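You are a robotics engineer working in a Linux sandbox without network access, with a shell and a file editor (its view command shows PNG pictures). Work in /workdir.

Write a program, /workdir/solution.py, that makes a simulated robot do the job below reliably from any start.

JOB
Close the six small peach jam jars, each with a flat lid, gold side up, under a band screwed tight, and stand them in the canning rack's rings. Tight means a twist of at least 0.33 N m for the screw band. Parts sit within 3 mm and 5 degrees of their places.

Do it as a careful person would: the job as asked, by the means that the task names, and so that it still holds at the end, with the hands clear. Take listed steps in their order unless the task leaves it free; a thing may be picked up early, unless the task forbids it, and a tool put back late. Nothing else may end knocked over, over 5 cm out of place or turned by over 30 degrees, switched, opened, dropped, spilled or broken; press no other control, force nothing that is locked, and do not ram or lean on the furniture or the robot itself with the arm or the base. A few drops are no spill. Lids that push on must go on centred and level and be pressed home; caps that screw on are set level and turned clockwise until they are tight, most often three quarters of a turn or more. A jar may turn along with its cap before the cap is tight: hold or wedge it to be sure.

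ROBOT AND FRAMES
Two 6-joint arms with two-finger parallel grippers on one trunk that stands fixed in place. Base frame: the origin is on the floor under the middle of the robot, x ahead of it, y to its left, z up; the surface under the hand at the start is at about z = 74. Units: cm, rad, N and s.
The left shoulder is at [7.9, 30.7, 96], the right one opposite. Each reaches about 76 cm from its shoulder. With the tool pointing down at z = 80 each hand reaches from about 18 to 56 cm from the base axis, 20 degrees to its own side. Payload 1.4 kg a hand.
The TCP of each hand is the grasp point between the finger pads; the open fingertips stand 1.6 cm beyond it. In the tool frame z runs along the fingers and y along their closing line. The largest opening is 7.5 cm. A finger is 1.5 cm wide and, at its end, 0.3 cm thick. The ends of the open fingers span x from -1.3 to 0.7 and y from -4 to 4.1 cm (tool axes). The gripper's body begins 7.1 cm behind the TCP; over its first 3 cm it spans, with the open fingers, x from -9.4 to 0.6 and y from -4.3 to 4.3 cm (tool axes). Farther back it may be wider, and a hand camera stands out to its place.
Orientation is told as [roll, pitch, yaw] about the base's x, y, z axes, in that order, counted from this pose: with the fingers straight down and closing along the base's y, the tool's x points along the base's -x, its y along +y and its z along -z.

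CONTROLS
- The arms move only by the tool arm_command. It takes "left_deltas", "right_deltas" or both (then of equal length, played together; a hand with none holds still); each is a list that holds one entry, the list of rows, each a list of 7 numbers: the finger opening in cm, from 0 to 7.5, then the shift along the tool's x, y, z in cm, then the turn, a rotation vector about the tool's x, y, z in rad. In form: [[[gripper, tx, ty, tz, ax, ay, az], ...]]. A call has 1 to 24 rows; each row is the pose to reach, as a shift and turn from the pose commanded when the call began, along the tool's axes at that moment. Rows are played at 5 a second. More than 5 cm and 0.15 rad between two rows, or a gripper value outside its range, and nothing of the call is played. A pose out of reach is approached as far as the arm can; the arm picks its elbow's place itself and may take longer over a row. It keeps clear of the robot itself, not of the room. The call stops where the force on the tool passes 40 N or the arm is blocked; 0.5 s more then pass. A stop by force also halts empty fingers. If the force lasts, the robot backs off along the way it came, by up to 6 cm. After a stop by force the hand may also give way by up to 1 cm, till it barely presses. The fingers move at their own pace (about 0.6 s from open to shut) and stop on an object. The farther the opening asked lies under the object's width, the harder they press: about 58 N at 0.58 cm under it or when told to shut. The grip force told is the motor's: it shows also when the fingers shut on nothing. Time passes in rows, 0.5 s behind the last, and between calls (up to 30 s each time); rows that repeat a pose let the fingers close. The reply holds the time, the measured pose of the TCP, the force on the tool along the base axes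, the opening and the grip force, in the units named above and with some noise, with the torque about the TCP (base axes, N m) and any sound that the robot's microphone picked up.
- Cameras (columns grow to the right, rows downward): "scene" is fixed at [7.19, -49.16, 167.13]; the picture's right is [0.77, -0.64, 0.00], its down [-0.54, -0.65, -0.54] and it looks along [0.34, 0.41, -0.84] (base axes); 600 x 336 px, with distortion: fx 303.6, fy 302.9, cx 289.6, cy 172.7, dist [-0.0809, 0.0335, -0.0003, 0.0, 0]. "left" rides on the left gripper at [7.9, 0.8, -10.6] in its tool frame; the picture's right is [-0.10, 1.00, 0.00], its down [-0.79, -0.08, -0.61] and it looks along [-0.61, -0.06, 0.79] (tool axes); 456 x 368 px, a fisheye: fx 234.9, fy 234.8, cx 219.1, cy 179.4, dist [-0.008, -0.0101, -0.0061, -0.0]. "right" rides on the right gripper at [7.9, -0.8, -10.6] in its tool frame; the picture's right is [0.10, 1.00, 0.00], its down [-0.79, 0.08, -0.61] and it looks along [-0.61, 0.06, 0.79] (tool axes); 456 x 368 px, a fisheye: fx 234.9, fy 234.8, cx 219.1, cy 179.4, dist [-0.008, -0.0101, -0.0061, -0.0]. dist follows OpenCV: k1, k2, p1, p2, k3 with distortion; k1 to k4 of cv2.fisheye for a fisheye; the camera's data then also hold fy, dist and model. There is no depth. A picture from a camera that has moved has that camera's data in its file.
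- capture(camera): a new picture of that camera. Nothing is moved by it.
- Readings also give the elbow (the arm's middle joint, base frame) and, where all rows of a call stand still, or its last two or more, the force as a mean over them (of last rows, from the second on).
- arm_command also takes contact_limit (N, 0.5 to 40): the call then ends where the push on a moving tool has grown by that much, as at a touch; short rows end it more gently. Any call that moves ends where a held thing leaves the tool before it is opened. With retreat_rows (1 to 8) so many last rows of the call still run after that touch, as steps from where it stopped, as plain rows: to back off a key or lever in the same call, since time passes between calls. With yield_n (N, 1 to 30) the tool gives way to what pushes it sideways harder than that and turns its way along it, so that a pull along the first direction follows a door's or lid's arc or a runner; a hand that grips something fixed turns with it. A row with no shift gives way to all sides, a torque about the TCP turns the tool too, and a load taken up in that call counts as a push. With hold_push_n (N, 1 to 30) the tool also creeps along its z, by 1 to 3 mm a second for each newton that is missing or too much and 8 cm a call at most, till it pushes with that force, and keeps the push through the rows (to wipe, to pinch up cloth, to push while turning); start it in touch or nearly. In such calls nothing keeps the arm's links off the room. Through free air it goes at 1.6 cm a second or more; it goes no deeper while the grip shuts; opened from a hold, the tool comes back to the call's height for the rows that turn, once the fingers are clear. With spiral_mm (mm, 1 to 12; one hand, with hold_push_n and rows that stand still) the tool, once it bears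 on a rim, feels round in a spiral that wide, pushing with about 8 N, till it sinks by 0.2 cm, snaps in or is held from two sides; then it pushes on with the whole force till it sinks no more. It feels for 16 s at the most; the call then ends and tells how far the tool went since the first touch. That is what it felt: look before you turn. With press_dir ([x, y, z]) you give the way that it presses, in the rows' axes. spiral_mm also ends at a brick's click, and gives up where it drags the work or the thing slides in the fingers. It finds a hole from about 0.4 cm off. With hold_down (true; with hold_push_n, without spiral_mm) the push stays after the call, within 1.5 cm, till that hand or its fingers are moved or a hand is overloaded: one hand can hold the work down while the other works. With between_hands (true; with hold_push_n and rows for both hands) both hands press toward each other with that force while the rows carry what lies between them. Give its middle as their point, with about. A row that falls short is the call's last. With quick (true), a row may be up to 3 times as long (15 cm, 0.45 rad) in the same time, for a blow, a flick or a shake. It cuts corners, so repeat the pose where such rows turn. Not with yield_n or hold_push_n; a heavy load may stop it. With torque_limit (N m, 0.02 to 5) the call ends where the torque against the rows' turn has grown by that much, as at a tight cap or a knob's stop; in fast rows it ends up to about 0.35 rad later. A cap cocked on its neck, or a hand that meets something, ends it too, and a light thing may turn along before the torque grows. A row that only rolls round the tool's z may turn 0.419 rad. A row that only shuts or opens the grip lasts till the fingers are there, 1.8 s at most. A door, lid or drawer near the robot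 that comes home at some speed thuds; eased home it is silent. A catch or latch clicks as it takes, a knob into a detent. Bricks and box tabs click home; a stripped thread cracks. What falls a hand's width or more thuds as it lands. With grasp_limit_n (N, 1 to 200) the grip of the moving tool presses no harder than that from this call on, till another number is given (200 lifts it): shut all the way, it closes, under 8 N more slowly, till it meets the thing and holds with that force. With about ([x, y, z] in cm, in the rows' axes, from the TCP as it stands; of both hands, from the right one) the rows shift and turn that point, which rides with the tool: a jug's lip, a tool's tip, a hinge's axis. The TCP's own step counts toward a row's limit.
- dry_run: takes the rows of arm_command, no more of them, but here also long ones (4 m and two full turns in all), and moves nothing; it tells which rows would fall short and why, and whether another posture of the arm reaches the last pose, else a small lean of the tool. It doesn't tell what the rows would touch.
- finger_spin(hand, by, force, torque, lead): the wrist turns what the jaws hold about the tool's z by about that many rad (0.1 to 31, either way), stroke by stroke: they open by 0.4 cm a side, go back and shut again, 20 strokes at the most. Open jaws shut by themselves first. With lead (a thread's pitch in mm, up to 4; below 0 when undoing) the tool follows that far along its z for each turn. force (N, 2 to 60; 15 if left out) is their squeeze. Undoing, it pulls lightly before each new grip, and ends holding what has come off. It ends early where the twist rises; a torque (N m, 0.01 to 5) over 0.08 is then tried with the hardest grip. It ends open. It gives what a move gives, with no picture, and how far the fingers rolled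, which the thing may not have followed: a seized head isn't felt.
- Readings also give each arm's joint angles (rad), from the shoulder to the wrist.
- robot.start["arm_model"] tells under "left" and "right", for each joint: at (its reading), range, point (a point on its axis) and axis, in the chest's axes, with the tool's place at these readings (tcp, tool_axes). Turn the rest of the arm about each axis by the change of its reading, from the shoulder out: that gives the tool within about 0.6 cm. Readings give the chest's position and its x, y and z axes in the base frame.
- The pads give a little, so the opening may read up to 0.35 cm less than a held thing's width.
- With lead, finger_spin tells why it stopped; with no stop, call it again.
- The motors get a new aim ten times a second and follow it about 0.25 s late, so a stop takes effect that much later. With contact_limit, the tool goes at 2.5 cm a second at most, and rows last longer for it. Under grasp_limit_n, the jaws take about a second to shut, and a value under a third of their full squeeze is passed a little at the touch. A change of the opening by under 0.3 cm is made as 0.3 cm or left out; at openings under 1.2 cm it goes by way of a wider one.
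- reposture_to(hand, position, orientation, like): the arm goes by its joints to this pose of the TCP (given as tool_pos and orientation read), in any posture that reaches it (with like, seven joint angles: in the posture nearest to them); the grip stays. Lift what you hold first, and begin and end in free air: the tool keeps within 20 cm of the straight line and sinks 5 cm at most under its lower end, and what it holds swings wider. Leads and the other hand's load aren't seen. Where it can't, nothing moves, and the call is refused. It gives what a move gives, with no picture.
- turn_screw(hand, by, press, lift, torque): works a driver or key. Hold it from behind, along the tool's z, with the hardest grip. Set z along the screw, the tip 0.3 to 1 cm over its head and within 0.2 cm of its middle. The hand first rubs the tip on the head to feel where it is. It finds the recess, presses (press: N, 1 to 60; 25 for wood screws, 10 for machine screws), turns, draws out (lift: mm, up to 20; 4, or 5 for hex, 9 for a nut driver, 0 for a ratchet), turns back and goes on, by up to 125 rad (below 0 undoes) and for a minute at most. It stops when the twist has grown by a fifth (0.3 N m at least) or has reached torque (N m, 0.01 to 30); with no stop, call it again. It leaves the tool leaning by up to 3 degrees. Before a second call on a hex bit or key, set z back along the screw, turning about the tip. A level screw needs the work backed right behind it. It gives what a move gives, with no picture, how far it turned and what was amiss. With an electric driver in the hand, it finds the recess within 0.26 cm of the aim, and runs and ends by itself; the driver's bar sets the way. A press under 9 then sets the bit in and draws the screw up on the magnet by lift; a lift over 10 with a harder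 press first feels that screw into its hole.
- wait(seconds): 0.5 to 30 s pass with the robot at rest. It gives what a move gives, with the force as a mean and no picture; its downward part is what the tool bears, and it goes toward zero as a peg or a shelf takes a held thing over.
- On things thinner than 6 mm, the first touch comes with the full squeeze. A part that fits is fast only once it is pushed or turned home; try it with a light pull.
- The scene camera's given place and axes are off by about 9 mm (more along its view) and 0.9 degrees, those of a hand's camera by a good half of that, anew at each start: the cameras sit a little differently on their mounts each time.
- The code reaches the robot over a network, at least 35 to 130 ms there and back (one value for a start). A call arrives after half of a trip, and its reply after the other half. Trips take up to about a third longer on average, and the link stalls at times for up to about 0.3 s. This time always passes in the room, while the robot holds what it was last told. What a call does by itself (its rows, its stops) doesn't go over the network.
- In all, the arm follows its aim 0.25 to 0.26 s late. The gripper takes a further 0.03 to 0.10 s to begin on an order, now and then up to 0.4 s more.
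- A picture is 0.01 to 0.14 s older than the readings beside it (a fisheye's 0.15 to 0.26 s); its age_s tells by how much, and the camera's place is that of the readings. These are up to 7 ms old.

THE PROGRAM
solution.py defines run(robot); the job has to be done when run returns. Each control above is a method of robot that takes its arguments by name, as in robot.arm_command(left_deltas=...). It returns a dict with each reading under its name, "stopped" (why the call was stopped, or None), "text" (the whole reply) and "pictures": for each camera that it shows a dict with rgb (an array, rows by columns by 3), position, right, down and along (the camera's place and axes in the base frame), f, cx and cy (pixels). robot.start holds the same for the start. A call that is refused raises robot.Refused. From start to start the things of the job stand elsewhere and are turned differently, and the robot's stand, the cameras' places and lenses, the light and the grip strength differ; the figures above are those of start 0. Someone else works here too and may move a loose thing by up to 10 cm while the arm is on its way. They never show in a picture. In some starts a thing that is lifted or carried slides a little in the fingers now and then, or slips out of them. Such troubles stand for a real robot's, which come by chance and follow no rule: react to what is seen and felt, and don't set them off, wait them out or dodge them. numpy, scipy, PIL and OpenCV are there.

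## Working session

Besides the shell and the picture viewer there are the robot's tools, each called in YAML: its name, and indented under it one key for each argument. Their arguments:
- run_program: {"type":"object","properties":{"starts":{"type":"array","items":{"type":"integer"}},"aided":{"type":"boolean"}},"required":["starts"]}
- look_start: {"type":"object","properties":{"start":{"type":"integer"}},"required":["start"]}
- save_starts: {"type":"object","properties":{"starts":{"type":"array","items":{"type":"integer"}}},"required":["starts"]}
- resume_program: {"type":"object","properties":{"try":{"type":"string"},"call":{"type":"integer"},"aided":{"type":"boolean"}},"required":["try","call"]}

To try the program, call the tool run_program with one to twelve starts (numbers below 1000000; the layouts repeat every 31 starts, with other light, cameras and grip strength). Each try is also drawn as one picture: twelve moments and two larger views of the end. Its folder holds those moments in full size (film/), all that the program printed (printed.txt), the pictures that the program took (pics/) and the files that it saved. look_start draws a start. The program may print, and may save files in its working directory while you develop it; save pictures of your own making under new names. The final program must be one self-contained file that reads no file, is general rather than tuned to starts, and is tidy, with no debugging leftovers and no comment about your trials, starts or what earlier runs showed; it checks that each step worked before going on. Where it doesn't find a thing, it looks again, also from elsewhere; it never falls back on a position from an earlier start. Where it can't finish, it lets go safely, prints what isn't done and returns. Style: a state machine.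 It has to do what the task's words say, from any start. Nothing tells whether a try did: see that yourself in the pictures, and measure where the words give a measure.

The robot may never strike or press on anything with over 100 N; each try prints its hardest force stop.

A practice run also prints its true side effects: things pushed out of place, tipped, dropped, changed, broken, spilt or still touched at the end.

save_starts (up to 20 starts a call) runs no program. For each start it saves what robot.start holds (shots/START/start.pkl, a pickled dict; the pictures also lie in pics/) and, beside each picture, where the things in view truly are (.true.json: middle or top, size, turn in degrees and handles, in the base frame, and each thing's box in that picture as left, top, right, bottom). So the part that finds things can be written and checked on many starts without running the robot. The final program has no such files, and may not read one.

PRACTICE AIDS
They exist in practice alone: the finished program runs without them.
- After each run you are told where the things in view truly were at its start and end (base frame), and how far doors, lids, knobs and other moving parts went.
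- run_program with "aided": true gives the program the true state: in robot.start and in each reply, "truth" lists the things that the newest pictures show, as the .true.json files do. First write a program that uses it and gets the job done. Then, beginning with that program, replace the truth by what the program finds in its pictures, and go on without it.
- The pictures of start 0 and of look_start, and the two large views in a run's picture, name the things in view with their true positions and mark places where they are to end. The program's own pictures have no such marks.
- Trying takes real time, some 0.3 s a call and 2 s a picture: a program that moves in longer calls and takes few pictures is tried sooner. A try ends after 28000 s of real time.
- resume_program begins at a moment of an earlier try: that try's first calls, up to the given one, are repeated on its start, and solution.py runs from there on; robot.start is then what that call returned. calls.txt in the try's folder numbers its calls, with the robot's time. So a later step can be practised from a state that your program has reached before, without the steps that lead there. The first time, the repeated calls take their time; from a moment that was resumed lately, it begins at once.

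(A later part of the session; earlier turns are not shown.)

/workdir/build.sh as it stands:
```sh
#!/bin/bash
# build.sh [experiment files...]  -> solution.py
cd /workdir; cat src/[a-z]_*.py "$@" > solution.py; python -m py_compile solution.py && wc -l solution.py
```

```bash
cd /workdir && cat src/i_job.py src/f_survey.py dev/e_job.py
```

```text
# ---------------------------------------------------------------- the job

PATIENCE = 25           # setbacks before the job is given up


class Job:
    """The state machine: each state is a method that does one step and returns the next state."""

    def __init__(self, robot):
        link = Link(robot)
        self.arms = self.left, self.right = [Arm(link, name) for name in ("left", "right")]
        self.scene = Scene()
        self.planner = Planner(self.scene, *self.arms)
        self.calibrated = False
        self.jar = self.move = None     # what the present step is about
        self.involved = []
        self.surveyed = False           # nothing has been touched since the last survey
        self.setbacks = 0
        self.recoveries = 0             # tries at the present recovery

    def run(self):
        state = self.calibrate
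        while state is not None:
            try:
                state = state()
            except Setback as setback:
                print(f"{state.__name__}: {setback}")
                self.setbacks += 1
                for thing in self.involved:
                    thing.troubles += 1
                self.involved = []
                state = self.recover if self.setbacks < PATIENCE + 3 and self.calibrated else self.give_up

    def calibrate(self):
        scene = self.scene
        with scene.keeping_out(*TABLE_SPACE):
            for arm in self.arms:
                go_home(scene, arm)
            scene.rack = calibrate_arms(scene, self.arms)
            scene.ledge = measure_ledge(scene, self.arms)
        self.calibrated = True
        return self.survey

    def survey(self):
        """Look over the table; if something is missing, look again from other sides."""
        scene, known, pictures, sightings = self.scene, self.scene.things, [], []
        for arm in self.arms:
            go_home(scene, arm)
        for sweep in range(3):
            with scene.keeping_out(*TABLE_SPACE):
                fresh = [picture for arm in self.arms for picture in overview(scene, arm, sweep)]
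            pictures += fresh
            sightings += [sighting for picture in fresh for sighting in sight_things(picture)]
            self.check_rack(pictures)
            if scene.update(known, find_things(pictures, sightings)):
                break
        self.surveyed = True
        return self.decide

    def check_rack(self, pictures):
        views = [holes for holes in map(rack_holes, pictures) if len(holes)]
        if views and np.mean([is_astray(self.scene.rack, holes) for holes in views]) > 0.6:
            rack = find_rack(views)
            if rack is not None:
                self.scene.rack = rack

    def decide(self):
        """Choose the next step: the jar that is furthest on comes first."""
        jars = [jar for jar in self.scene.of(*JARS) if not (jar.kind is CLOSED_JAR and jar.centred)]
        jars.sort(key=lambda jar: (jar.troubles // 4, -JARS.index(jar.kind), self.right.chain.distance_to(jar.place)))
        if not jars:
            return self.finish if self.surveyed else self.survey
        for foresight, self.jar in product((True, False), jars):
            for state, self.move in self.steps_for(self.jar, foresight):
                if self.move:
                    self.surveyed = False
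                    return state
        return self.give_up if self.surveyed else self.survey

    def steps_for(self, jar, foresight):
        """The states that would bring a jar on, the best first, each with its move if one is found."""
        planner = self.planner
        if jar.kind is CLOSED_JAR and self.scene.ring_at(jar.place) is not None:
            yield self.check_in_ring if jar.off is None else self.centre_in_ring, planner.to_ring(jar)
        elif jar.kind is CLOSED_JAR:
            yield self.stand_in_rack, planner.to_ring(jar)
            yield self.shift, planner.bring_out([jar], planner.to_ring)
        elif not planner.work_stroke(jar):
            yield self.shift, planner.bring_jar(jar, foresight)
            if not foresight:
                yield self.shift, planner.bring_out([jar], lambda _: planner.bring_jar(jar, False))
        elif jar.kind is OPEN_JAR:
            yield self.put_lid, planner.lid_onto(jar)
            yield self.shift, planner.bring_jar(jar, True)
        elif jar.kind is LIDDED_JAR:
            yield self.put_band, planner.band_onto(jar)
            bands = planner.by_ease(SCREW_BAND)
            yield self.shift, planner.bring_out(bands, lambda band: planner.band_onto(jar, [band]))
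            yield self.put_band, planner.band_anyhow(jar)
            yield self.shift, planner.bring_out(bands, lambda _: planner.band_anyhow(jar))
        else:
            yield self.regrip_band, Move(self.right, Hold(jar, 0.0), planner.work_stroke(jar)[0], jar.place, 0.0)

    def begin(self, arm, *things):
        self.involved = list(things)
        for other in self.arms:
            if other is not arm:
                go_home(self.scene, other)

    def shift(self):
        """Move a thing to a better place on the table."""
        move = self.move
        self.begin(move.arm, move.hold.thing)
        take(self.scene, move.arm, move.hold, move.pick)
        set_down(self.scene, move.arm, move.place, move.drop)
        return self.decide

    def put_lid(self):
        move = self.move
        self.begin(move.arm, move.hold.thing, self.jar)
        take(self.scene, move.arm, move.hold, move.pick)
        lay_lid(self.scene, move.arm, self.jar, move.drop)
        centre_lid(self.scene, move.arm, move.hold, self.jar, move.drop)
        self.scene.things.remove(move.hold.thing)
        return self.decide

    def put_band(self):
        move, jar = self.move, self.jar
        arm, hold = move.arm, move.hold
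        self.begin(arm, hold.thing, jar)
        take(self.scene, arm, hold, move.pick)
        seat_band(self.scene, arm, jar, move.drop)
        self.scene.things.remove(hold.thing)
        jar.kind = BANDED_JAR
        if arm is self.right and hold.lean == 0.0 and [move.drop] == self.planner.work_stroke(jar)[:1]:
            hold.thing, hold.origin = jar, (jar.place, move.drop)
            return self.start_thread
        ease_off(arm)
        let_go(arm, 3.0)
        return self.decide

    def regrip_band(self):
        move = self.move
        self.begin(move.arm, self.jar)
        grasp(self.scene, move.arm, move.hold, move.pick)
        press_down(move.arm, 8.0)
        return self.start_thread

    def start_thread(self):
        """Turn the band as far as one stroke goes, and lift the jar by it."""
        arm, hold = self.right, self.right.hold
        stroke = self.planner.work_stroke(self.jar) or [hold.origin[1]]
        turn_band(arm, [hold.origin[1], stroke[-1]])
        hold.in_tool = hold.in_tool @ upright((self.jar.place[2] - held_pose(arm)[2, 3]) * Z)
        hold.origin = held_pose(arm)[:3, 3], stroke[-1]
        lift(self.scene, arm)
        if arm.force[2] > 2.4:
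            raise Setback("the band has not taken the jar's thread")
        return self.screw_tight

    def screw_tight(self):
        tighten(self.scene, self.right, self.left)
        put_back(self.scene, self.right)
        return self.decide

    def stand_in_rack(self):
        move = self.move
        self.begin(move.arm, self.jar)
        take(self.scene, move.arm, move.hold, move.pick)
        set_down(self.scene, move.arm, move.place, move.drop)
        return self.check_in_ring

    def centre_in_ring(self):
        move = self.move
        self.begin(move.arm, self.jar)
        nudge(self.scene, move.arm, move.hold, move.pick, -self.jar.off)
        return self.check_in_ring

    def check_in_ring(self):
        self.begin(self.move.arm, self.jar)
        self.jar.off = measure_in_ring(self.scene, self.move.arm, self.jar)
        return self.decide

    def recover(self):
        """Put back what is held, take the hands away and look anew."""
        scene = self.scene
        self.recoveries += 1
        for arm in self.arms:
            arm.aim = None
            if arm.hold is not None and arm.width > 5.5:
                if arm.touches or scene.room(apply(arm.pose, arm.hold.points), arm.hold.thing).min() < 1.0:
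                    arm.move(raised(arm.pose, 2.0), load=arm.hold.thing.kind.weight)
                put_back(scene, arm, skip=self.recoveries - 1)
            elif not is_home(arm):
                let_go(arm, 0.0)
                while scene.room(apply(arm.pose, HAND)).min() < 1.5 and arm.pose[2, 3] < CLEAR - 3:
                    arm.move(raised(arm.pose, 2.0))
            go_home(scene, arm)
        self.recoveries = 0
        return self.survey if self.setbacks < PATIENCE else self.give_up

    def finish(self):
        if len(self.scene.of(*JARS)) < COUNT:
            return self.give_up
        print("All six jars are closed tight and stand in the rack.")
        return None

    def give_up(self):
        jars = self.scene.of(*JARS)
        print(f"Not done: {COUNT - sum(jar.kind is CLOSED_JAR for jar in jars)} of the jars are not closed tight, "
              f"{COUNT - sum(jar.centred for jar in jars)} do not stand in the rack.")
        return None


def run(robot):
    Job(robot).run()
# ---------------------------------------------------------------- moving about and looking round

CLEAR = TABLE + 17.0                        # the hand is above everything from this height on
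RACK_GUESSES = ((45, 8), (38, 8), (52, 8), (45, 22), (45, -6))
RACK_VIEWS = ((0.15, -0.7, 36), (0.3, -1.4, 32), (0.7, -0.6, 37), (0.8, 0.1, 35),      # lean, spin, distance
              (0.6, 0.9, 33), (0.3, 1.4, 34), (0.0, 0.6, 31), (0.1, 0.0, 29))
OVERVIEWS = {"left": ((-18, 30, 0.0), (-18, 40, 1.2), (-2, 10, 1.2), (-2, 30, 1.2), (14, 30, 1.2), (6, 40, 1.2),
                      (-2, 30, -1.2), (-2, 50, -1.2), (-18, 50, -1.2)),      # x and y from the rack, and the spin
             "right": ((-10, -40, -1.2), (-18, -40, 0.0), (-10, -30, 0.0), (-18, -10, 0.0), (-2, -30, 1.2), (-10, -40, 1.2))}


def view_of(arm, target, distance, lean=0.0, spin=0.0):
    """A pose in free air, near the one wished for, from which the camera sees the target."""
    heading = arm.chain.heading_to(target)
    for more in np.arange(0.0, 0.9, 0.08):
        R = tool_axes(heading, lean + more, spin)
        T = frame(R, target - R @ (SIGHT * distance + arm.mount[:3, 3]))
        T = raised(T, max(0.0, CLEAR - min(T[2, 3], apply(T, arm.mount[:3, 3])[2])))
        if arm.chain.reaches(T, margin=0.12):
            return T
    return None


def try_to_go(scene, arm, goal):
    rows = None if goal is None else scene.route(arm, arm.pose, goal, arm.hold)
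    if rows is not None:
        arm.play([*rows, goal])
    return rows is not None


def go(scene, arm, goal):
    if not try_to_go(scene, arm, goal):
        raise Setback(f"the {arm.name} arm finds no free way")


def home_of(arm):
    """Out of the other arm's way, high over its own side."""
    heading, place = (0.6, [28.0, 45.0]) if arm.name == "left" else (-0.9, [23.0, -52.0])
    return frame(tool_axes(heading, 0.2), [*place, CLEAR + 6])


def is_home(arm):
    return np.linalg.norm(arm.pose[:3, 3] - home_of(arm)[:3, 3]) < 2.0


def go_home(scene, arm):
    if not is_home(arm):
        go(scene, arm, home_of(arm))


def survey_rack(scene, arm):
    """Calibrate the arm on the rack's holes; returns the rack's pose as this arm knows it."""
    for x, y in RACK_GUESSES:
        if try_to_go(scene, arm, view_of(arm, np.array([x, y, PLATE]), 38, 0.3)):
            holes = arm.note_rack(arm.look())
            if holes is not None:
                break
    else:
        raise Setback("the rack is not to be seen")
    for sweep in range(4):
        for lean, spin, distance in RACK_VIEWS:
            middle = (holes.min(axis=0) + holes.max(axis=0)) / 2
            if try_to_go(scene, arm, view_of(arm, middle, distance + 2 * sweep, lean, spin * (1 - 0.2 * sweep))):
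                picture = arm.look()
                more = arm.note_rack(picture)
                holes = holes if more is None else np.vstack([holes, more])
        rack = arm.calibrate(picture) if len(arm.rack_views) >= 8 else None
        if rack is not None:
            return rack
    raise Setback(f"the {arm.name} arm could not be calibrated")


def calibrate_arms(scene, arms):
    """Calibrate both arms and give them one frame; returns the rack's pose in it."""
    racks = []
    for arm in arms:
        racks.append(survey_rack(scene, arm))
        go_home(scene, arm)
    if racks[0][:3, 0] @ racks[1][:3, 0] < 0:
        racks[1] = turned(racks[1], about("z", np.pi))
    rack = between(*racks, 0.5)
    for arm, own in zip(arms, racks):
        arm.chain.base = rack @ inverse(own) @ arm.chain.base
    return rack


def measure_ledge(scene, arms):
    reaches = []
    for arm, y in zip(arms, (18.0, -8.0)):
        go(scene, arm, view_of(arm, np.array([26.0, y, TABLE]), 36))
        reaches.append(find_ledge(arm.look()))
        go_home(scene, arm)
    return max(reaches)


def overview(scene, arm, sweep):
    """Pictures of the arm's side of the table; each sweep takes them from other sides."""
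    pictures = []
    for x, y, spin in OVERVIEWS[arm.name]:
        target = np.array([max(scene.rack[0, 3] + x, 27.0), scene.rack[1, 3] + y, TABLE])
        view = view_of(arm, target, 36, 0.0, (spin, -spin or 0.9, -0.9 * (spin == 0))[sweep])
        if view is not None and scene.allows(arm, view[None, None], margin=1.0)[0] and try_to_go(scene, arm, view):
            pictures.append(arm.look())
    go_home(scene, arm)
    return pictures


import pickle,os,io,re,sys,json,traceback
np.set_printoptions(linewidth=200,suppress=True,precision=2)
CFG=json.load(open('/workdir/dev/cfg.json'))
KEY=re.search(r'start(\d+)',os.getcwd()).group(1)
LOG=[];PICS=[];CHK={}
_print=print; TRACE=open('trace.txt','w')
def print(*a,**k):
    s=' '.join(map(str,a)); _print(s,file=TRACE,flush=True)
    if re.match(r'[a-z_]+:|Not done|All six|calls|Traceback|misfit',s): _print(D.n,s[:150],flush=True)
class Enough(Exception): pass
class D: n=0; M=None; job=None
_call=Link.call
def _c(s,control,**kw):
    if D.n>=CFG.get('max_calls',2500): raise Enough
    D.n+=1; r=_call(s,control,**kw)
    if control!='capture': LOG.append((D.n,control,{k:v for k,v in kw.items()},{k:v for k,v in r.items() if k not in('pictures','truth')}))
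    if r.get('stopped'): print(f'  [{D.n}] stopped:',r['stopped'])
    if r.get('sound'): print(f'  [{D.n}] sound:',r['sound'])
    return r
Link.call=_c
_look=Arm.look
def _l(a):
    p=_look(a); f=sys._getframe(1); PICS.append((D.n,a.name,f.f_code.co_name,p.pose,p.tool,a.width,a.link.reply.get('truth'))); return p
Arm.look=_l
def TR(place,key=''):
    L=[t for t in D.job.left.link.reply.get('truth') or [] if key in t['name'] and 'rack' not in t['name']]
    if not L or D.M is None: return ''
    t=min(L,key=lambda t:gap(apply(D.M,t['centre']),place)); c=apply(D.M,[*t['centre'][:2],t['foot_top_z'][0]])
    return f"true-est {c-place} t{t['tilt']}" if gap(c,place)<12 else ''
_fit=fit_shape
def fit_shape(picture,shape,start,reach=6.0,height=0.1,tilt=1e-4):
    f=_fit(picture,shape,start,reach,height,tilt); who=sys._getframe(1).f_code.co_name
    if who not in('sight_things','<genexpr>'):
        name=[k for k,v in globals().items() if v is shape][0]
        print(f'   {D.n} {who[:8]} {name} d{f.place-start[:3,3]} s{f.support:.2f}/{f.seen:.2f}'+(f' tilt {f.tilt:.3f}' if tilt>1e-3 else ''),TR(f.place,{'LID':'lid','BAND':'band'}.get(name,'jam jar')))
    return f
_jam=find_jam
def find_jam(p,place):
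    r=_jam(p,place); print(f'   {D.n} jam',None if r is None else f"{r-place} {TR(r,'jam jar')}"); return r
_rs=rack_shift
def rack_shift(p,rack,near):
    r=_rs(p,rack,near); print(f'   {D.n} rack_shift',r); return r
_mr=measure_in_ring
def measure_in_ring(scene,arm,jar):
    r=_mr(scene,arm,jar); print(f'   {D.n} OFF',r,TR(scene.ring_at(jar.place),'jam jar')); return r
def FF(a): r=a.link.reply; return f"F{np.array(r[a.name+'_contact_force'])} M{np.array(r[a.name+'_wrist_torque'])} w{a.width}"
def traced(name,note):
    g=globals(); fn=g[name]
    def w(*a,**k):
        r=fn(*a,**k); arm=[x for x in a if isinstance(x,Arm)][0]; print(f'   {D.n} {name}',note(arm,r),FF(arm)); return r
    g[name]=w
_let=let_go
def let_go(arm,height):
    if arm.hold is not None:
        if CFG.get('extra'): arm.look()
        p=held_pose(arm)[:3,3]; ring=D.job.scene.ring_at(p); print(f'   {D.n} release {p}','' if ring is None else f'ring{p-ring}',FF(arm))
    _let(arm,height)
_lift=lift
def lift(scene,arm):
    _lift(scene,arm)
    if CFG.get('extra') and arm.hold.thing.kind in JARS: arm.look()
_desc=Arm.descend
def descend(arm,goal,step):
    r=_desc(arm,goal,step)
    if not r: print(f'   {D.n} TOUCH',sys._getframe(1).f_code.co_name,(inverse(goal)@arm.pose)[:3,3],FF(arm))
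    return r
Arm.descend=descend
for n in ('grasp','lift','press_down','turn_band','twist_band','hover_over'): traced(n,lambda a,r:f"{'' if r is None else r} {held_pose(a)[:3,3]}")
traced('grip_jar_body',lambda a,r:'')
class P(pickle.Pickler):
    def persistent_id(s,o): return ('k',KINDS.index(o)) if isinstance(o,Kind) else ('a',("left","right").index(o.name)) if isinstance(o,Arm) else ('c',o.__name__) if isinstance(o,type) and o.__name__ in('Scene','Thing','Hold','Move') else None
    def reducer_override(s,o): return (object.__new__,(type(o),),o.__dict__) if isinstance(o,(Scene,Thing,Hold,Move)) else NotImplemented
class U(pickle.Unpickler):
    def persistent_load(s,p): return KINDS[p[1]] if p[0]=='k' else D.job.arms[p[1]] if p[0]=='a' else globals()[p[1]]
def run(robot):
    path=f'/workdir/cache/{KEY}.pkl'; c=pickle.load(open(path,'rb')) if os.path.exists(path) and (CFG.get('cache') or CFG.get('resume')) else None
    now=dict(robot.start); now.pop('pictures',None)
    class R:
        Refused=robot.Refused; start=c['start'] if c else robot.start
        def __getattr__(s,k): return getattr(robot,k)
    J=D.job=Job(R()); J.left.link.reply.update(now); start=R.start
    def frames(rack):
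        if 'truth' in start:
            t=[t for t in start['truth'] if 'rack' in t['name']][0]; yaw=np.radians(t['yaw']); a=rotvec(rack[:3,:3])[2]; yw=a+((yaw-a+np.pi/2)%np.pi-np.pi/2)
            D.M=rack@inverse(frame(rot([0,0,yw]),[*t['centre'][:2],PLATE]))
    cal=globals()['calibrate_arms']
    def calibrated(scene,arms):
        if c:
            for a in arms: a.chain.offsets,a.chain.base,a.mount,a.hidden=c[a.name]
            rack=c['rack']
        else:
            rack=cal(scene,arms); print('misfit',[(len(a.rack_views),round(a.misfit,2)) for a in arms])
            if not os.path.exists(path): pickle.dump(dict(start=dict(start),rack=rack,**{a.name:(a.chain.offsets,a.chain.base,a.mount,a.hidden) for a in arms}),open(path,'wb'))
        frames(rack); return rack
    globals()['calibrate_arms']=calibrated
    def wrap(name):
        fn=getattr(J,name)
        def w():
            if name!='decide':
                b=io.BytesIO(); P(b).dump((J.scene,J.jar,J.move,J.involved,J.surveyed,J.setbacks,[(a.hold,a.opening,a.load,a.aim,a.chain.offsets,a.chain.base,a.mount) for a in J.arms])); CHK[D.n]=(name,b.getvalue())
                m=J.move; print(f'{D.n} {name.upper()}',f'{m.arm.name} {m.hold.thing.kind.name} {m.hold.thing.place} lean {np.arccos(-m.hold.in_tool[2,2]):.2f} {m.pick} > {m.place} {m.drop}' if isinstance(m,Move) and name in('shift','put_lid','put_band','stand_in_rack') else '',flush=True)
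            if name=='recover' and J.setbacks>CFG.get('max_setbacks',99): raise Enough
            if name in CFG.get('stop',{}):
                CFG['stop'][name]-=1
                if CFG['stop'][name]<0: return None
            t=time.process_time(); r=fn()
            if name=='survey': print('  ',{k.name:len(J.scene.of(k)) for k in KINDS if J.scene.of(k)},'ledge %.1f'%J.scene.ledge)
            if name=='decide' and time.process_time()-t>8: print('   decide took %.0f'%(time.process_time()-t))
            return r
        w.__name__=name; setattr(J,name,w)
    for n in 'calibrate survey decide shift put_lid put_band start_thread regrip_band screw_tight stand_in_rack centre_in_ring check_in_ring recover finish give_up'.split(): wrap(n)
    if CFG.get('resume'):
        tr,D.n=CFG['resume']; name,b=pickle.load(open(f'/workdir/runs/{tr}/log.pkl','rb'))['chk'][D.n]
        J.scene,J.jar,J.move,J.involved,J.surveyed,J.setbacks,A=U(io.BytesIO(b)).load(); J.planner=Planner(J.scene,*J.arms); J.calibrated=True; frames(c['rack'])
        for a,x in zip(J.arms,A): a.hold,a.opening,a.load,a.aim,a.chain.offsets,a.chain.base,a.mount=x; a.hidden=c[a.name][3]
        J.calibrate=getattr(J,CFG.get('state') or name)
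    try: J.run()
    except Enough: pass
    except Exception: _print(traceback.format_exc()[-900:])
    print('calls',D.n,'setbacks',J.setbacks,'cpu %.0f'%time.process_time())
    pickle.dump(dict(log=LOG,pics=PICS,chk=CHK,hidden={a.name:a.hidden for a in J.arms},M=D.M),open('log.pkl','wb'))
```

```bash
cd /workdir && echo '{"cache":true,"extra":true,"max_calls":1500,"max_setbacks":5}' > dev/cfg.json && ./build.sh dev/e_job.py && cat src/d_things.py && cat tmp/tr.sh
```

```text
2048 solution.py
# ---------------------------------------------------------------- finding the things

BOARD, POST = TABLE + 1.0, TABLE + 1.8      # the tops of the lids' board and of its posts
LEDGE_LEVELS = (80.0, 86.5)                 # the plate that bears the arms may reach over the table
CENTRED = 0.17                              # a jar this near its ring's middle is left alone
CELL = 0.4
AREA = np.stack(np.meshgrid(np.arange(10, 90, CELL), np.arange(-68, 86, CELL), [0.0], indexing="ij"), -1)[:, :, 0]


def jam_paint(picture):
    return ramp(picture.colour, 0.25, 0.45) * ramp(picture.redness, 0.36, 0.44)


def gold_paint(picture):
    return ramp(picture.colour, 0.24, 0.38) * ramp(picture.redness, 0.44, 0.38)


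def brass_paint(picture):
    return ramp(picture.colour, 0.07, 0.2) * ramp(picture.redness, 0.5, 0.42)


@dataclass(eq=False)
class Kind:
    """How a sort of thing looks and how it is held."""
    name: str
    shape: Shape
    paint: object       # marks the pixels that have its colour
    painted: tuple      # the radii between which its top has that colour
    feet: tuple         # the levels on which it may stand
    radius: float
    height: float
    tip: float          # the fingertips' height over its foot when it is gripped
    hover: float        # the hand waits this far above that for a last look
    squeeze: float
    weight: float


OPEN_JAR = Kind("open jar", JAR, jam_paint, (0, 2.6), (TABLE,), 3.35, JAR_HEIGHT, 5.9, 5.2, 200, 4.2)
LIDDED_JAR = Kind("jar with a lid", LID_ON_JAR, gold_paint, (0, 3.1), (TABLE,), 3.35, 10.0, 5.9, 5.4, 200, 4.2)
BANDED_JAR = Kind("jar with a loose band", LOOSE_ON_JAR, gold_paint, (0, 3.3), (), 3.62, 10.9, 8.9, 2.6, 200, 4.3)
CLOSED_JAR = Kind("closed jar", BAND_ON_JAR, gold_paint, (0, 3.3), (TABLE, RACK_FLOOR), 3.62, 10.2, 7.4, 3.4, 200, 4.3)
FLAT_LID = Kind("lid", LID, gold_paint, (0, 3.1), (POST, TABLE), 3.35, 0.4, -0.3, 1.8, 12, 0.0)
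SCREW_BAND = Kind("band", BAND, brass_paint, (2.9, 3.6), (TABLE,), 3.62, BAND_HEIGHT, 0.35, 1.8, 40, 0.0)
JARS = (OPEN_JAR, LIDDED_JAR, BANDED_JAR, CLOSED_JAR)
KINDS = (*JARS, FLAT_LID, SCREW_BAND)


@dataclass(eq=False)
class Thing:
    kind: Kind
    place: np.ndarray       # the middle of its foot
    off: np.ndarray = None  # how far it was seen to stand from the middle of its ring
    troubles: int = 0

    @property
    def top(self):
        return self.place + [0, 0, self.kind.height]

    @property
    def centred(self):
        return self.off is not None and np.hypot(*self.off[:2]) < CENTRED


def suggestions(picture, kind, foot):
    """The places where the picture's colours suggest a thing of this kind."""
    level = foot + kind.shape.outline[-1][0, 2]
    points = AREA + [0, 0, level]
    pixels = picture.project(points)
    near = np.linalg.norm(points - picture.pose[:3, 3], axis=-1) < 2.5 * (picture.pose[2, 3] - level)
    paint = (picture.sample(kind.paint(picture), pixels) - 0.5) * (picture.sees(pixels) & near)
    radius = np.hypot(*np.mgrid[-13:14, -13:14]) * CELL
    low, high = kind.painted
    own = (radius >= low) & (radius <= high)
    others = [zone / zone.sum() for zone in (abs(radius - high - 1.15) < 0.45, radius < low - 1.3) if zone.any()]
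    score = cv2.filter2D(paint.astype(np.float32), -1, (own / own.sum() - np.mean(others, axis=0)).astype(np.float32))
    return AREA[(score > 0.35) & (score >= cv2.dilate(score, np.ones((9, 9), np.uint8)))] + [0, 0, foot]


def paint_share(picture, kind, place):
    """How much of the thing's top has its colour, or None if it is not in view."""
    pixels = picture.project(place + circle(kind.painted[1] - 0.4, kind.shape.outline[-1][0, 2], 24))
    seen = picture.sees(pixels)
    return picture.sample(kind.paint(picture), pixels)[seen].mean() if seen.mean() > 0.6 else None


def find_jam(picture, place):
    """A jar's place, mended sideways by the jam that shows through its glass; None if it is not about there."""
    side = np.cross([0, 0, 1], picture.pose[:3, 3] - place)
    side /= np.linalg.norm(side)
    steps, shifts = np.arange(-6.0, 6.01, 0.05), np.arange(-1.5, 1.51, 0.05)
    jam = ramp(picture.colour, 0.12, 0.32) * ramp(picture.redness, 0.34, 0.42) * ramp(picture.redness, 0.8, 0.65)
    across = place + steps[:, None, None] * side + np.outer(np.arange(3.0, 6.1, 0.5), [0, 0, 1])
    profile = picture.sample(jam, picture.project(across)).mean(axis=1)
    beyond = np.abs(steps - shifts[:, None]) - 3.1
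    flanks = -beyond * np.exp(-(beyond / 0.8) ** 2)
    match = flanks @ profile / np.maximum(flanks, 0).sum(axis=1)
    return place + side * shifts[np.argmax(match)] if match.max() > 0.4 else None


def sight_things(picture):
    """What a picture may show: each a kind, a level, a place and a merit."""
    for kind in KINDS:
        for foot in kind.feet:
            for place in suggestions(picture, kind, foot):
                fit = fit_shape(picture, kind.shape, upright(place), reach=5.0, height=0.02)
                if fit.support > 0.55 and fit.seen > 0.6:
                    nearness = 30 / np.linalg.norm(fit.place - picture.pose[:3, 3])
                    yield kind, foot, fit.place, (fit.support - 0.53) * fit.seen * nearness ** 2


def find_things(pictures, sightings):
    """The things on which the pictures agree, the surest first."""
    claims = []
    for kind, foot, place, _ in sightings:
        places, merits = zip(*[(p, m) for k, f, p, m in sightings if k is kind and f == foot and gap(p, place) < 1.2])
        claims.append((sum(merits), Thing(kind, np.r_[np.average(places, axis=0, weights=merits)[:2], foot])))
    things = []
    for merit, thing in sorted(claims, key=lambda claim: -claim[0]):
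        if merit < 0.1 or any(gap(thing.place, other.place) < 5.5 for other in things):
            continue
        if thing.kind in JARS:
            shares = [paint_share(p, thing.kind, thing.place) for p in pictures if gap(p.pose[:3, 3], thing.place) < 42]
            shares = [share for share in shares if share is not None]
            if not shares or np.mean(np.array(shares) > 0.5) < 0.6:
                continue
        things.append(thing)
    return things


def rack_holes(picture):
    found = find_holes(picture)
    return np.empty((0, 3)) if found is None else picture.on_plane(found[0], PLATE)


def hole_errors(rack, places):
    """How far each place lies from the nearest hole of a rack at this pose."""
    cells = apply(inverse(rack), places)[:, :2] / HOLE_PITCH + (HOLE_COUNT - 1) / 2
    return (cells - np.clip(np.round(cells), 0, HOLE_COUNT - 1)) * HOLE_PITCH @ rack[:3, :2].T


def is_astray(rack, holes):
    return len(holes) > 0 and np.mean(np.linalg.norm(hole_errors(rack, holes), axis=1) > 0.7) > 0.15


def rack_shift(picture, rack, near):
    """How far the holes round a place appear from where they belong, or None if too few of them show."""
    places = dark_spots(picture)[1]
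    errors = hole_errors(rack, places[np.linalg.norm(places - near, axis=1) < 13.0])
    errors = errors[np.linalg.norm(errors, axis=1) < 0.7]
    if len(errors) < 5:
        return None
    agreeing = errors[np.linalg.norm(errors - np.median(errors, axis=0), axis=1) < 0.2]
    return agreeing.mean(axis=0) if len(agreeing) >= max(5, 0.6 * len(errors)) else None


def find_rack(views):
    """The rack's pose from the holes seen in several views, or None."""
    holes = max(views, key=len)
    distances, nearest = cKDTree(holes).query(holes, 3)
    steps = (holes[nearest[:, 1:]] - holes[:, None])[distances[:, 1:] < 1.2 * HOLE_PITCH]
    R = rot([0, 0, np.angle(np.exp(4j * np.arctan2(steps[:, 1], steps[:, 0])).mean()) / 4])
    phase = np.angle(np.exp(2j * np.pi * (holes @ R)[:, :2] / HOLE_PITCH).mean(axis=0))
    grid = frame(R, R @ [*phase * HOLE_PITCH / (2 * np.pi), PLATE])
    rack = rack_in_grid(apply(inverse(grid), np.vstack(views)))
    return None if rack is None else grid @ rack


def find_ledge(picture):
    """How far forward the dark plate under the arms reaches, from a picture taken above its edge."""
    xs, ys = np.arange(12.0, 21.0, 0.1), picture.pose[1, 3] + np.arange(-16.0, 16.0)
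    reaches = []
    for z in LEDGE_LEVELS:
        pixels = picture.project(np.stack(np.meshgrid(xs, ys, [z]), -1)[:, :, 0])
        seen = picture.sees(pixels)
        bright = np.log(picture.sample(picture.bright, pixels) + 0.05)
        step = ((bright[:, 4:] - bright[:, :-4]) * (seen[:, 4:] & seen[:, :-4])).sum(axis=0)
        reaches.append(xs[2 + np.argmax(step)])
    return float(np.clip(min(reaches), 14.5, 18.5))


#!/bin/bash
# tr.sh run from to [grep-v pattern]
awk -v a=${2:-0} -v b=${3:-99999} '{n=$1+0; if($1 ~ /^[0-9]+$/) k=n} k>=a && k<=b' /workdir/runs/$1/trace.txt | grep -Ev "${4:-^$}" | sed -E 's/  +/ /g; s/\[ /[/g; s/ \]/]/g; s/true-est /T/; s/([ \[-])0\./\1./g; s/\/1\.00//; s/ t0$//; s/(\.[0-9]{2})[0-9]+/\1/g' | cut -c1-150
```

run_program:
  starts: [2,3,14,7]
  aided: true

```text
start 2: the program ran to its end; ended at 2700 s after 1492 calls; force stops 0; side effects: none; picture: runs/025_start2/film.png
truly, at the start (base frame, cm): canning rack middle [44.7, 15.6, 75.6], turned -7.0 degrees; small peach jam jar middle [62.7, 56.6, 78.9], turned -141.0 degrees; flat jam lid middle [48.5, -8.3, 76.0], turned 171.0 degrees; small peach jam jar middle [42.8, 59.6, 78.9], turned 41.0 degrees; flat jam lid middle [46.9, -18.1, 76.0], turned 171.0 degrees; small peach jam jar middle [41.0, 32.4, 78.9], turned -174.0 degrees; flat jam lid middle [45.3, -28.0, 76.0], turned 171.0 degrees; small peach jam jar middle [48.9, 48.2, 78.9], turned 90.0 degrees; flat jam lid middle [58.4, -9.9, 76.0], turned 171.0 degrees; small peach jam jar middle [61.7, 33.9, 78.9], turned -87.0 degrees; flat jam lid middle [56.8, -19.8, 76.0], turned 171.0 degrees; small peach jam jar middle [52.4, 35.7, 78.9], turned 82.0 degrees; flat jam lid middle [55.1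, -29.6, 76.0], turned 171.0 degrees; screw band middle [33.2, -6.1, 74.8], turned -104.0 degrees; screw band middle [30.2, 32.2, 74.8], turned -79.0 degrees; screw band middle [31.2, -26.3, 74.8], turned -179.0 degrees
truly, at the end (base frame, cm): canning rack middle [44.7, 15.6, 75.6], turned -7.0 degrees; small peach jam jar middle [30.5, -12.0, 78.9], turned 132.0 degrees; flat jam lid middle [44.2, 10.8, 84.3], turned 116.0 degrees; small peach jam jar middle [34.5, 12.1, 79.4], turned -113.0 degrees; flat jam lid middle [54.9, 19.4, 84.3], turned 133.0 degrees; small peach jam jar middle [53.7, 9.7, 79.4], turned 65.0 degrees; flat jam lid middle [53.7, 9.7, 84.3], turned 143.0 degrees; small peach jam jar middle [45.3, 20.5, 79.4], turned -50.0 degrees; flat jam lid middle [30.5, -12.0, 83.8], turned -172.0 degrees; flat jam lid middle [34.4, 12.1, 84.3], turned 143.0 degrees; small peach jam jar middle [54.9, 19.4, 79.4], turned -34.0 degrees; flat jam lid middle [45.3, 20.5, 84.3], turned 151.0 degrees; screw band middle [54.9, 19.4, 83.9], turned -72.0 degrees; screw band middle [45.3, 20.5, 83.9], turned -43.0 degrees; screw band middle [53.7, 9.7, 83.9], turned -63.0 degrees; screw band middle [34.5, 12.1, 83.9], turned 139.0 degrees
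320 put_band: the band has moved
1088 stand_in_rack: the left hand has met something
1174 stand_in_rack: stopped in row 10 (left hand): the held thing left the tool; the commanded pose is now the measured one
1388 put_band: the right hand does not hold the band
1492 Not done: 1 of the jars are not closed tight, 1 do not stand in the rack.
1492 calls 1492 setbacks 4 cpu 36

start 3: the program ran to its end; ended at 2666 s after 1500 calls; force stops 0; side effects: jj lid0 on the floor; jj band0 on the floor; jj jar4 on the floor; jj jar3 is still touched; jj band5 is still touched; picture: runs/025_start3/film.png
truly, at the start (base frame, cm): canning rack middle [48.8, 8.7, 75.6], turned -90.0 degrees; small peach jam jar middle [52.1, 61.5, 78.9], turned -67.0 degrees; flat jam lid middle [50.9, -15.1, 76.0], turned 172.0 degrees; small peach jam jar middle [52.2, 45.7, 78.9], turned 146.0 degrees; flat jam lid middle [49.4, -25.0, 76.0], turned 172.0 degrees; small peach jam jar middle [52.0, 32.9, 78.9], turned 162.0 degrees; flat jam lid middle [48.0, -34.9, 76.0], turned 172.0 degrees; small peach jam jar middle [71.7, 49.2, 78.9], turned 66.0 degrees; flat jam lid middle [60.8, -16.5, 76.0], turned 172.0 degrees; small peach jam jar middle [63.1, 33.1, 78.9], turned 85.0 degrees; flat jam lid middle [59.3, -26.4, 76.0], turned 172.0 degrees; small peach jam jar middle [63.6, 20.6, 78.9], turned -172.0 degrees; flat jam lid middle [57.9, -36.3, 76.0], turned 172.0 degrees; screw band middle [31.5, 6.3, 74.8], turned 122.0 degrees; screw band middle [33.2, 25.6, 74.8], turned -111.0 degrees; screw band middle [31.7, -18.9, 74.8], turned 166.0 degrees
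truly, at the end (base frame, cm): canning rack middle [48.8, 8.7, 75.6], turned -91.0 degrees; small peach jam jar middle [43.8, -0.9, 79.4], turned 95.0 degrees; small peach jam jar middle [53.6, 18.3, 79.4], turned 42.0 degrees; flat jam lid middle [53.6, 8.7, 84.3], turned 132.0 degrees; small peach jam jar middle [53.6, 8.6, 79.4], turned 31.0 degrees; flat jam lid middle [53.4, -1.0, 84.3], turned 111.0 degrees; small peach jam jar middle [34.1, -25.8, 90.5], turned 166.0 degrees; flat jam lid middle [43.7, -0.9, 84.3], turned 86.0 degrees; flat jam lid middle [53.6, 18.3, 84.3], turned 165.0 degrees; small peach jam jar middle [53.4, -1.0, 79.4], turned 32.0 degrees; flat jam lid middle [34.1, -25.8, 95.4], turned 40.0 degrees; screw band middle [53.6, 18.3, 83.9], turned -111.0 degrees; screw band middle [53.4, -1.0, 83.9], turned -179.0 degrees; screw band middle [43.8, -0.9, 83.9], turned 115.0 degrees; screw band middle [53.6, 8.6, 83.9], turned -54.0 degrees; screw band middle [34.1, -25.8, 95.0], turned 149.0 degrees
621 stand_in_rack: stopped in row 8 (left hand): the held thing left the tool; the commanded pose is now the measured one
770 put_lid: the lid finds no jar under it
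1245 centre_in_ring: the closed jar has moved
1500 calls 1500 setbacks 3 cpu 38

start 14: the program ran to its end; ended at 269 s after 150 calls; force stops 2, the hardest at 42 N; side effects: jj band4 is still touched; picture: runs/025_start14/film.png
truly, at the start (base frame, cm): canning rack middle [40.6, 19.8, 75.6], turned -89.0 degrees; small peach jam jar middle [33.9, 70.8, 78.9], turned 120.0 degrees; flat jam lid middle [32.8, -3.2, 76.0], turned 175.0 degrees; small peach jam jar middle [39.4, 58.9, 78.9], turned 133.0 degrees; flat jam lid middle [31.9, -13.2, 76.0], turned 175.0 degrees; small peach jam jar middle [33.2, 47.1, 78.9], turned -179.0 degrees; flat jam lid middle [31.1, -23.2, 76.0], turned 175.0 degrees; small peach jam jar middle [49.6, 65.7, 78.9], turned 10.0 degrees; flat jam lid middle [42.8, -4.1, 76.0], turned 175.0 degrees; small peach jam jar middle [63.0, 49.8, 78.9], turned -132.0 degrees; flat jam lid middle [41.9, -14.1, 76.0], turned 175.0 degrees; small peach jam jar middle [49.3, 43.7, 78.9], turned -177.0 degrees; flat jam lid middle [41.0, -24.0, 76.0], turned 175.0 degrees; screw band middle [19.5, -22.1, 74.8], turned -7.0 degrees; screw band middle [23.2, 47.6, 74.8], turned 98.0 degrees; screw band middle [59.2, -8.5, 74.8], turned -36.0 degrees
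truly, at the end (base frame, cm): canning rack middle [40.6, 19.8, 75.6], turned -89.0 degrees; small peach jam jar middle [33.9, 70.8, 78.9], turned 120.0 degrees; flat jam lid middle [32.8, -3.2, 76.0], turned 175.0 degrees; small peach jam jar middle [39.4, 58.9, 78.9], turned 133.0 degrees; flat jam lid middle [31.9, -13.2, 76.0], turned 175.0 degrees; small peach jam jar middle [24.9, 5.2, 78.9], turned 15.0 degrees; flat jam lid middle [25.0, 5.2, 83.8], turned 131.0 degrees; small peach jam jar middle [49.6, 65.7, 78.9], turned 10.0 degrees; flat jam lid middle [42.8, -4.1, 76.0], turned 175.0 degrees; small peach jam jar middle [63.0, 49.8, 78.9], turned -132.0 degrees; flat jam lid middle [41.9, -14.1, 76.0], turned 175.0 degrees; small peach jam jar middle [49.3, 43.7, 78.9], turned -177.0 degrees; flat jam lid middle [41.0, -24.0, 76.0], turned 175.0 degrees; screw band middle [19.5, -22.1, 74.8], turned -7.0 degrees; screw band middle [23.2, 47.6, 74.8], turned 98.0 degrees; screw band middle [59.2, -8.5, 74.8], turned -36.0 degrees
137 start_thread: arm_command was refused: row 1 steps farther than a row can; nothing moved
140 recover: something is in the way of the jar with a loose band
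142 recover: stopped in row 6 (right hand): the force on the tool passed its limit at 41 N (the readings are from after the stop); the commanded pose is n
145 recover: something is in the way of the jar with a loose band
147 recover: stopped in row 6 (right hand): the force on the tool passed its limit at 42 N (the readings are from after the stop); the commanded pose is n
150 recover: something is in the way of the jar with a loose band
150 calls 150 setbacks 6 cpu 5

start 7: the program ran to its end; ended at 1734 s after 981 calls; force stops 0; side effects: jj band1 is still touched; picture: runs/025_start7/film.png
truly, at the start (base frame, cm): canning rack middle [38.5, 5.0, 75.6], turned -90.0 degrees; small peach jam jar middle [60.6, 34.2, 78.9], turned -25.0 degrees; flat jam lid middle [36.4, -16.2, 76.0], turned 179.0 degrees; small peach jam jar middle [33.7, 40.1, 78.9], turned -178.0 degrees; flat jam lid middle [36.2, -26.1, 76.0], turned 179.0 degrees; small peach jam jar middle [20.3, 19.1, 78.9], turned -60.0 degrees; flat jam lid middle [35.9, -36.1, 76.0], turned 179.0 degrees; small peach jam jar middle [55.2, 48.9, 78.9], turned -123.0 degrees; flat jam lid middle [46.4, -16.4, 76.0], turned 179.0 degrees; small peach jam jar middle [52.8, 19.1, 78.9], turned -1.0 degrees; flat jam lid middle [46.2, -26.4, 76.0], turned 179.0 degrees; small peach jam jar middle [37.3, 29.5, 78.9], turned -120.0 degrees; flat jam lid middle [45.9, -36.4, 76.0], turned 179.0 degrees; screw band middle [22.9, -4.9, 74.8], turned 13.0 degrees; screw band middle [22.2, 32.6, 74.8], turned 15.0 degrees; screw band middle [21.3, -30.8, 74.8], turned 148.0 degrees
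truly, at the end (base frame, cm): canning rack middle [38.5, 5.0, 75.6], turned -90.0 degrees; small peach jam jar middle [60.6, 34.2, 78.9], turned -25.0 degrees; flat jam lid middle [25.4, -17.7, 84.0], turned 177.0 degrees; small peach jam jar middle [33.7, 40.1, 78.9], turned -178.0 degrees; flat jam lid middle [43.2, -4.7, 84.3], turned 100.0 degrees; small peach jam jar middle [43.2, -4.6, 79.4], turned -101.0 degrees; flat jam lid middle [43.3, 5.1, 84.3], turned -83.0 degrees; small peach jam jar middle [55.2, 48.9, 78.9], turned -123.0 degrees; flat jam lid middle [46.4, -16.4, 76.0], turned 179.0 degrees; small peach jam jar middle [25.0, -16.9, 78.9], turned -104.0 degrees; flat jam lid middle [46.2, -26.4, 76.0], turned 179.0 degrees; small peach jam jar middle [43.3, 5.1, 79.4], turned -176.0 degrees; flat jam lid middle [45.9, -36.4, 76.0], turned 179.0 degrees; screw band middle [22.9, -4.9, 74.8], turned 13.0 degrees; screw band middle [25.9, -18.1, 85.2], turned 131.0 degrees; screw band middle [43.2, -4.6, 83.9], turned -126.0 degrees
342 shift: the band has moved
430 start_thread: a pose is out of the right arm's reach
513 start_thread: a pose is out of the right arm's reach
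797 put_band: the band does not go over the lid
886 put_band: the band does not go over the lid
981 put_band: the band does not go over the lid
981 calls 981 setbacks 6 cpu 37
```

```bash
cd /workdir; tmp/tr.sh 025_start3 590 650; echo ------; tmp/tr.sh 025_start2 1060 1215; cat tmp/ev.py
```

```text
 590 twist_band True [33.42 -26.09 85.37] F[.3 .4 -3.3] M[.1 -.06 .11] w7.1
 602 release [29.16 -16.64 73.81] F[-.4 -.6 -.6] M[.02 -.07 -.02] w7.1
604 STAND_IN_RACK left closed jar [29.16 -16.64 74.09] lean .30 .0 > [53.56 17.72 74.55] .0
 608 locate BAND_ON_JAR d[.21 -.22 .03] s1.00 T[-.15 .34 -.12]
 611 last_loo BAND_ON_JAR d[.1 -.16 .01] s0.57 T[-.25 .5 -.13]
 618 grasp [29.36 -16.86 74.12] F[.3 -.1 1.1] M[.05 -.08 .02] w7.22
 620 lift [29.33 -16.7 75.85] F[-.3 -.7 -6.2] M[. .05 .03] w7.22
 [621] stopped: stopped in row 8 (left hand): the held thing left the tool; the commanded pose is now the measured one
stand_in_rack: stopped in row 8 (left hand): the held thing left the tool; the commanded pose is now the measured one
621 RECOVER 
 622 release [24.78 -7.34 82.75] F[1.9 -2.8 .3] M[.03 -.03 -.03] w0.0
625 SURVEY 
 {'open jar': 3, 'closed jar': 2, 'lid': 3, 'band': 3} ledge 16.0
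------
1060 STAND_IN_RACK left closed jar [28.51 -12.08 74.11] lean .30 .0 > [33.85 12.09 74.55] .0
 1064 locate BAND_ON_JAR d[-.31 -.19 .08] s0.96 T[.31 .28 -.19]
 1067 last_loo BAND_ON_JAR d[. -.3 .01] s0.59 T[.31 .58 -.2]
 1070 TOUCH reach_round [-1.81 .95 -1.8] F[.5 .8 7.7] M[.17 -.24 .02] w7.5
 1076 TOUCH reach_round [-1.2 .02 -2.66] F[.2 .3 6.5] M[-.05 .25 -.08] w7.5
 1083 TOUCH reach_round [-2.57 -1.82 -1.54] F[-1.8 .2 7.8] M[-.09 .32 .01] w7.5
 1085 TOUCH reach_round [-1.05 -.33 -2.08] F[-3. -1.2 10.7] M[-.09 .35 .01] w7.5
 1087 TOUCH reach_round [-1.02 -.46 -1.76] F[-2.6 -1.7 10.] M[-.16 .36 .03] w7.5
stand_in_rack: the left hand has met something
1088 RECOVER 
1096 SURVEY 
 {'open jar': 1, 'closed jar': 5, 'lid': 1, 'band': 1} ledge 15.5
1160 STAND_IN_RACK left closed jar [28.39 -10.96 74.] lean .30 .0 > [33.85 12.09 74.55] .25
 1163 locate BAND_ON_JAR d[.07 -.58 .05] s0.83 T[.24 .45 -.05]
 1167 last_loo BAND_ON_JAR d[.11 -.33 .01] s0.51 T[.13 .78 -.05]
 1171 grasp [28.49 -11.52 74.05] F[.3 .7 .7] M[-.07 .07 .03] w7.12
 1173 lift [28.32 -11.56 75.78] F[.3 .2 -4.8] M[-.01 -.01 .01] w7.12
 [1174] stopped: stopped in row 10 (left hand): the held thing left the tool; the commanded pose is now the measured one
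stand_in_rack: stopped in row 10 (left hand): the held thing left the tool; the commanded pose is now the measured one
1174 RECOVER 
 1175 release [33.79 -2.94 80.73] F[-.7 1. -.4] M[-.01 -.01 -.01] w0.0
1178 SURVEY 
 {'open jar': 1, 'closed jar': 5, 'lid': 1, 'band': 1} ledge 15.5
exec(open('dev/offline.py').read())
d=loadrun(sys.argv[1]); a,b=int(sys.argv[2]),int(sys.argv[3]); h=sys.argv[4]
for n,c,kw,r in d['log']:
    if a<=n<=b:
        k=[x for x in kw if 'deltas' in x]
        rows=np.array(kw[k[0]][0]) if k else None
        print(n,k[0][0] if k else c,len(rows) if k else '',rows[-1] if k else '',{x:y for x,y in kw.items() if 'deltas' not in x} or '','pos',np.array(r[h+'_tool_pos']),'F',np.array(r[h+'_contact_force']),'w',r[h+'_finger_gap'],r[h+'_gripper_force'],r.get('stopped') or '',r.get('sound') or '')
```

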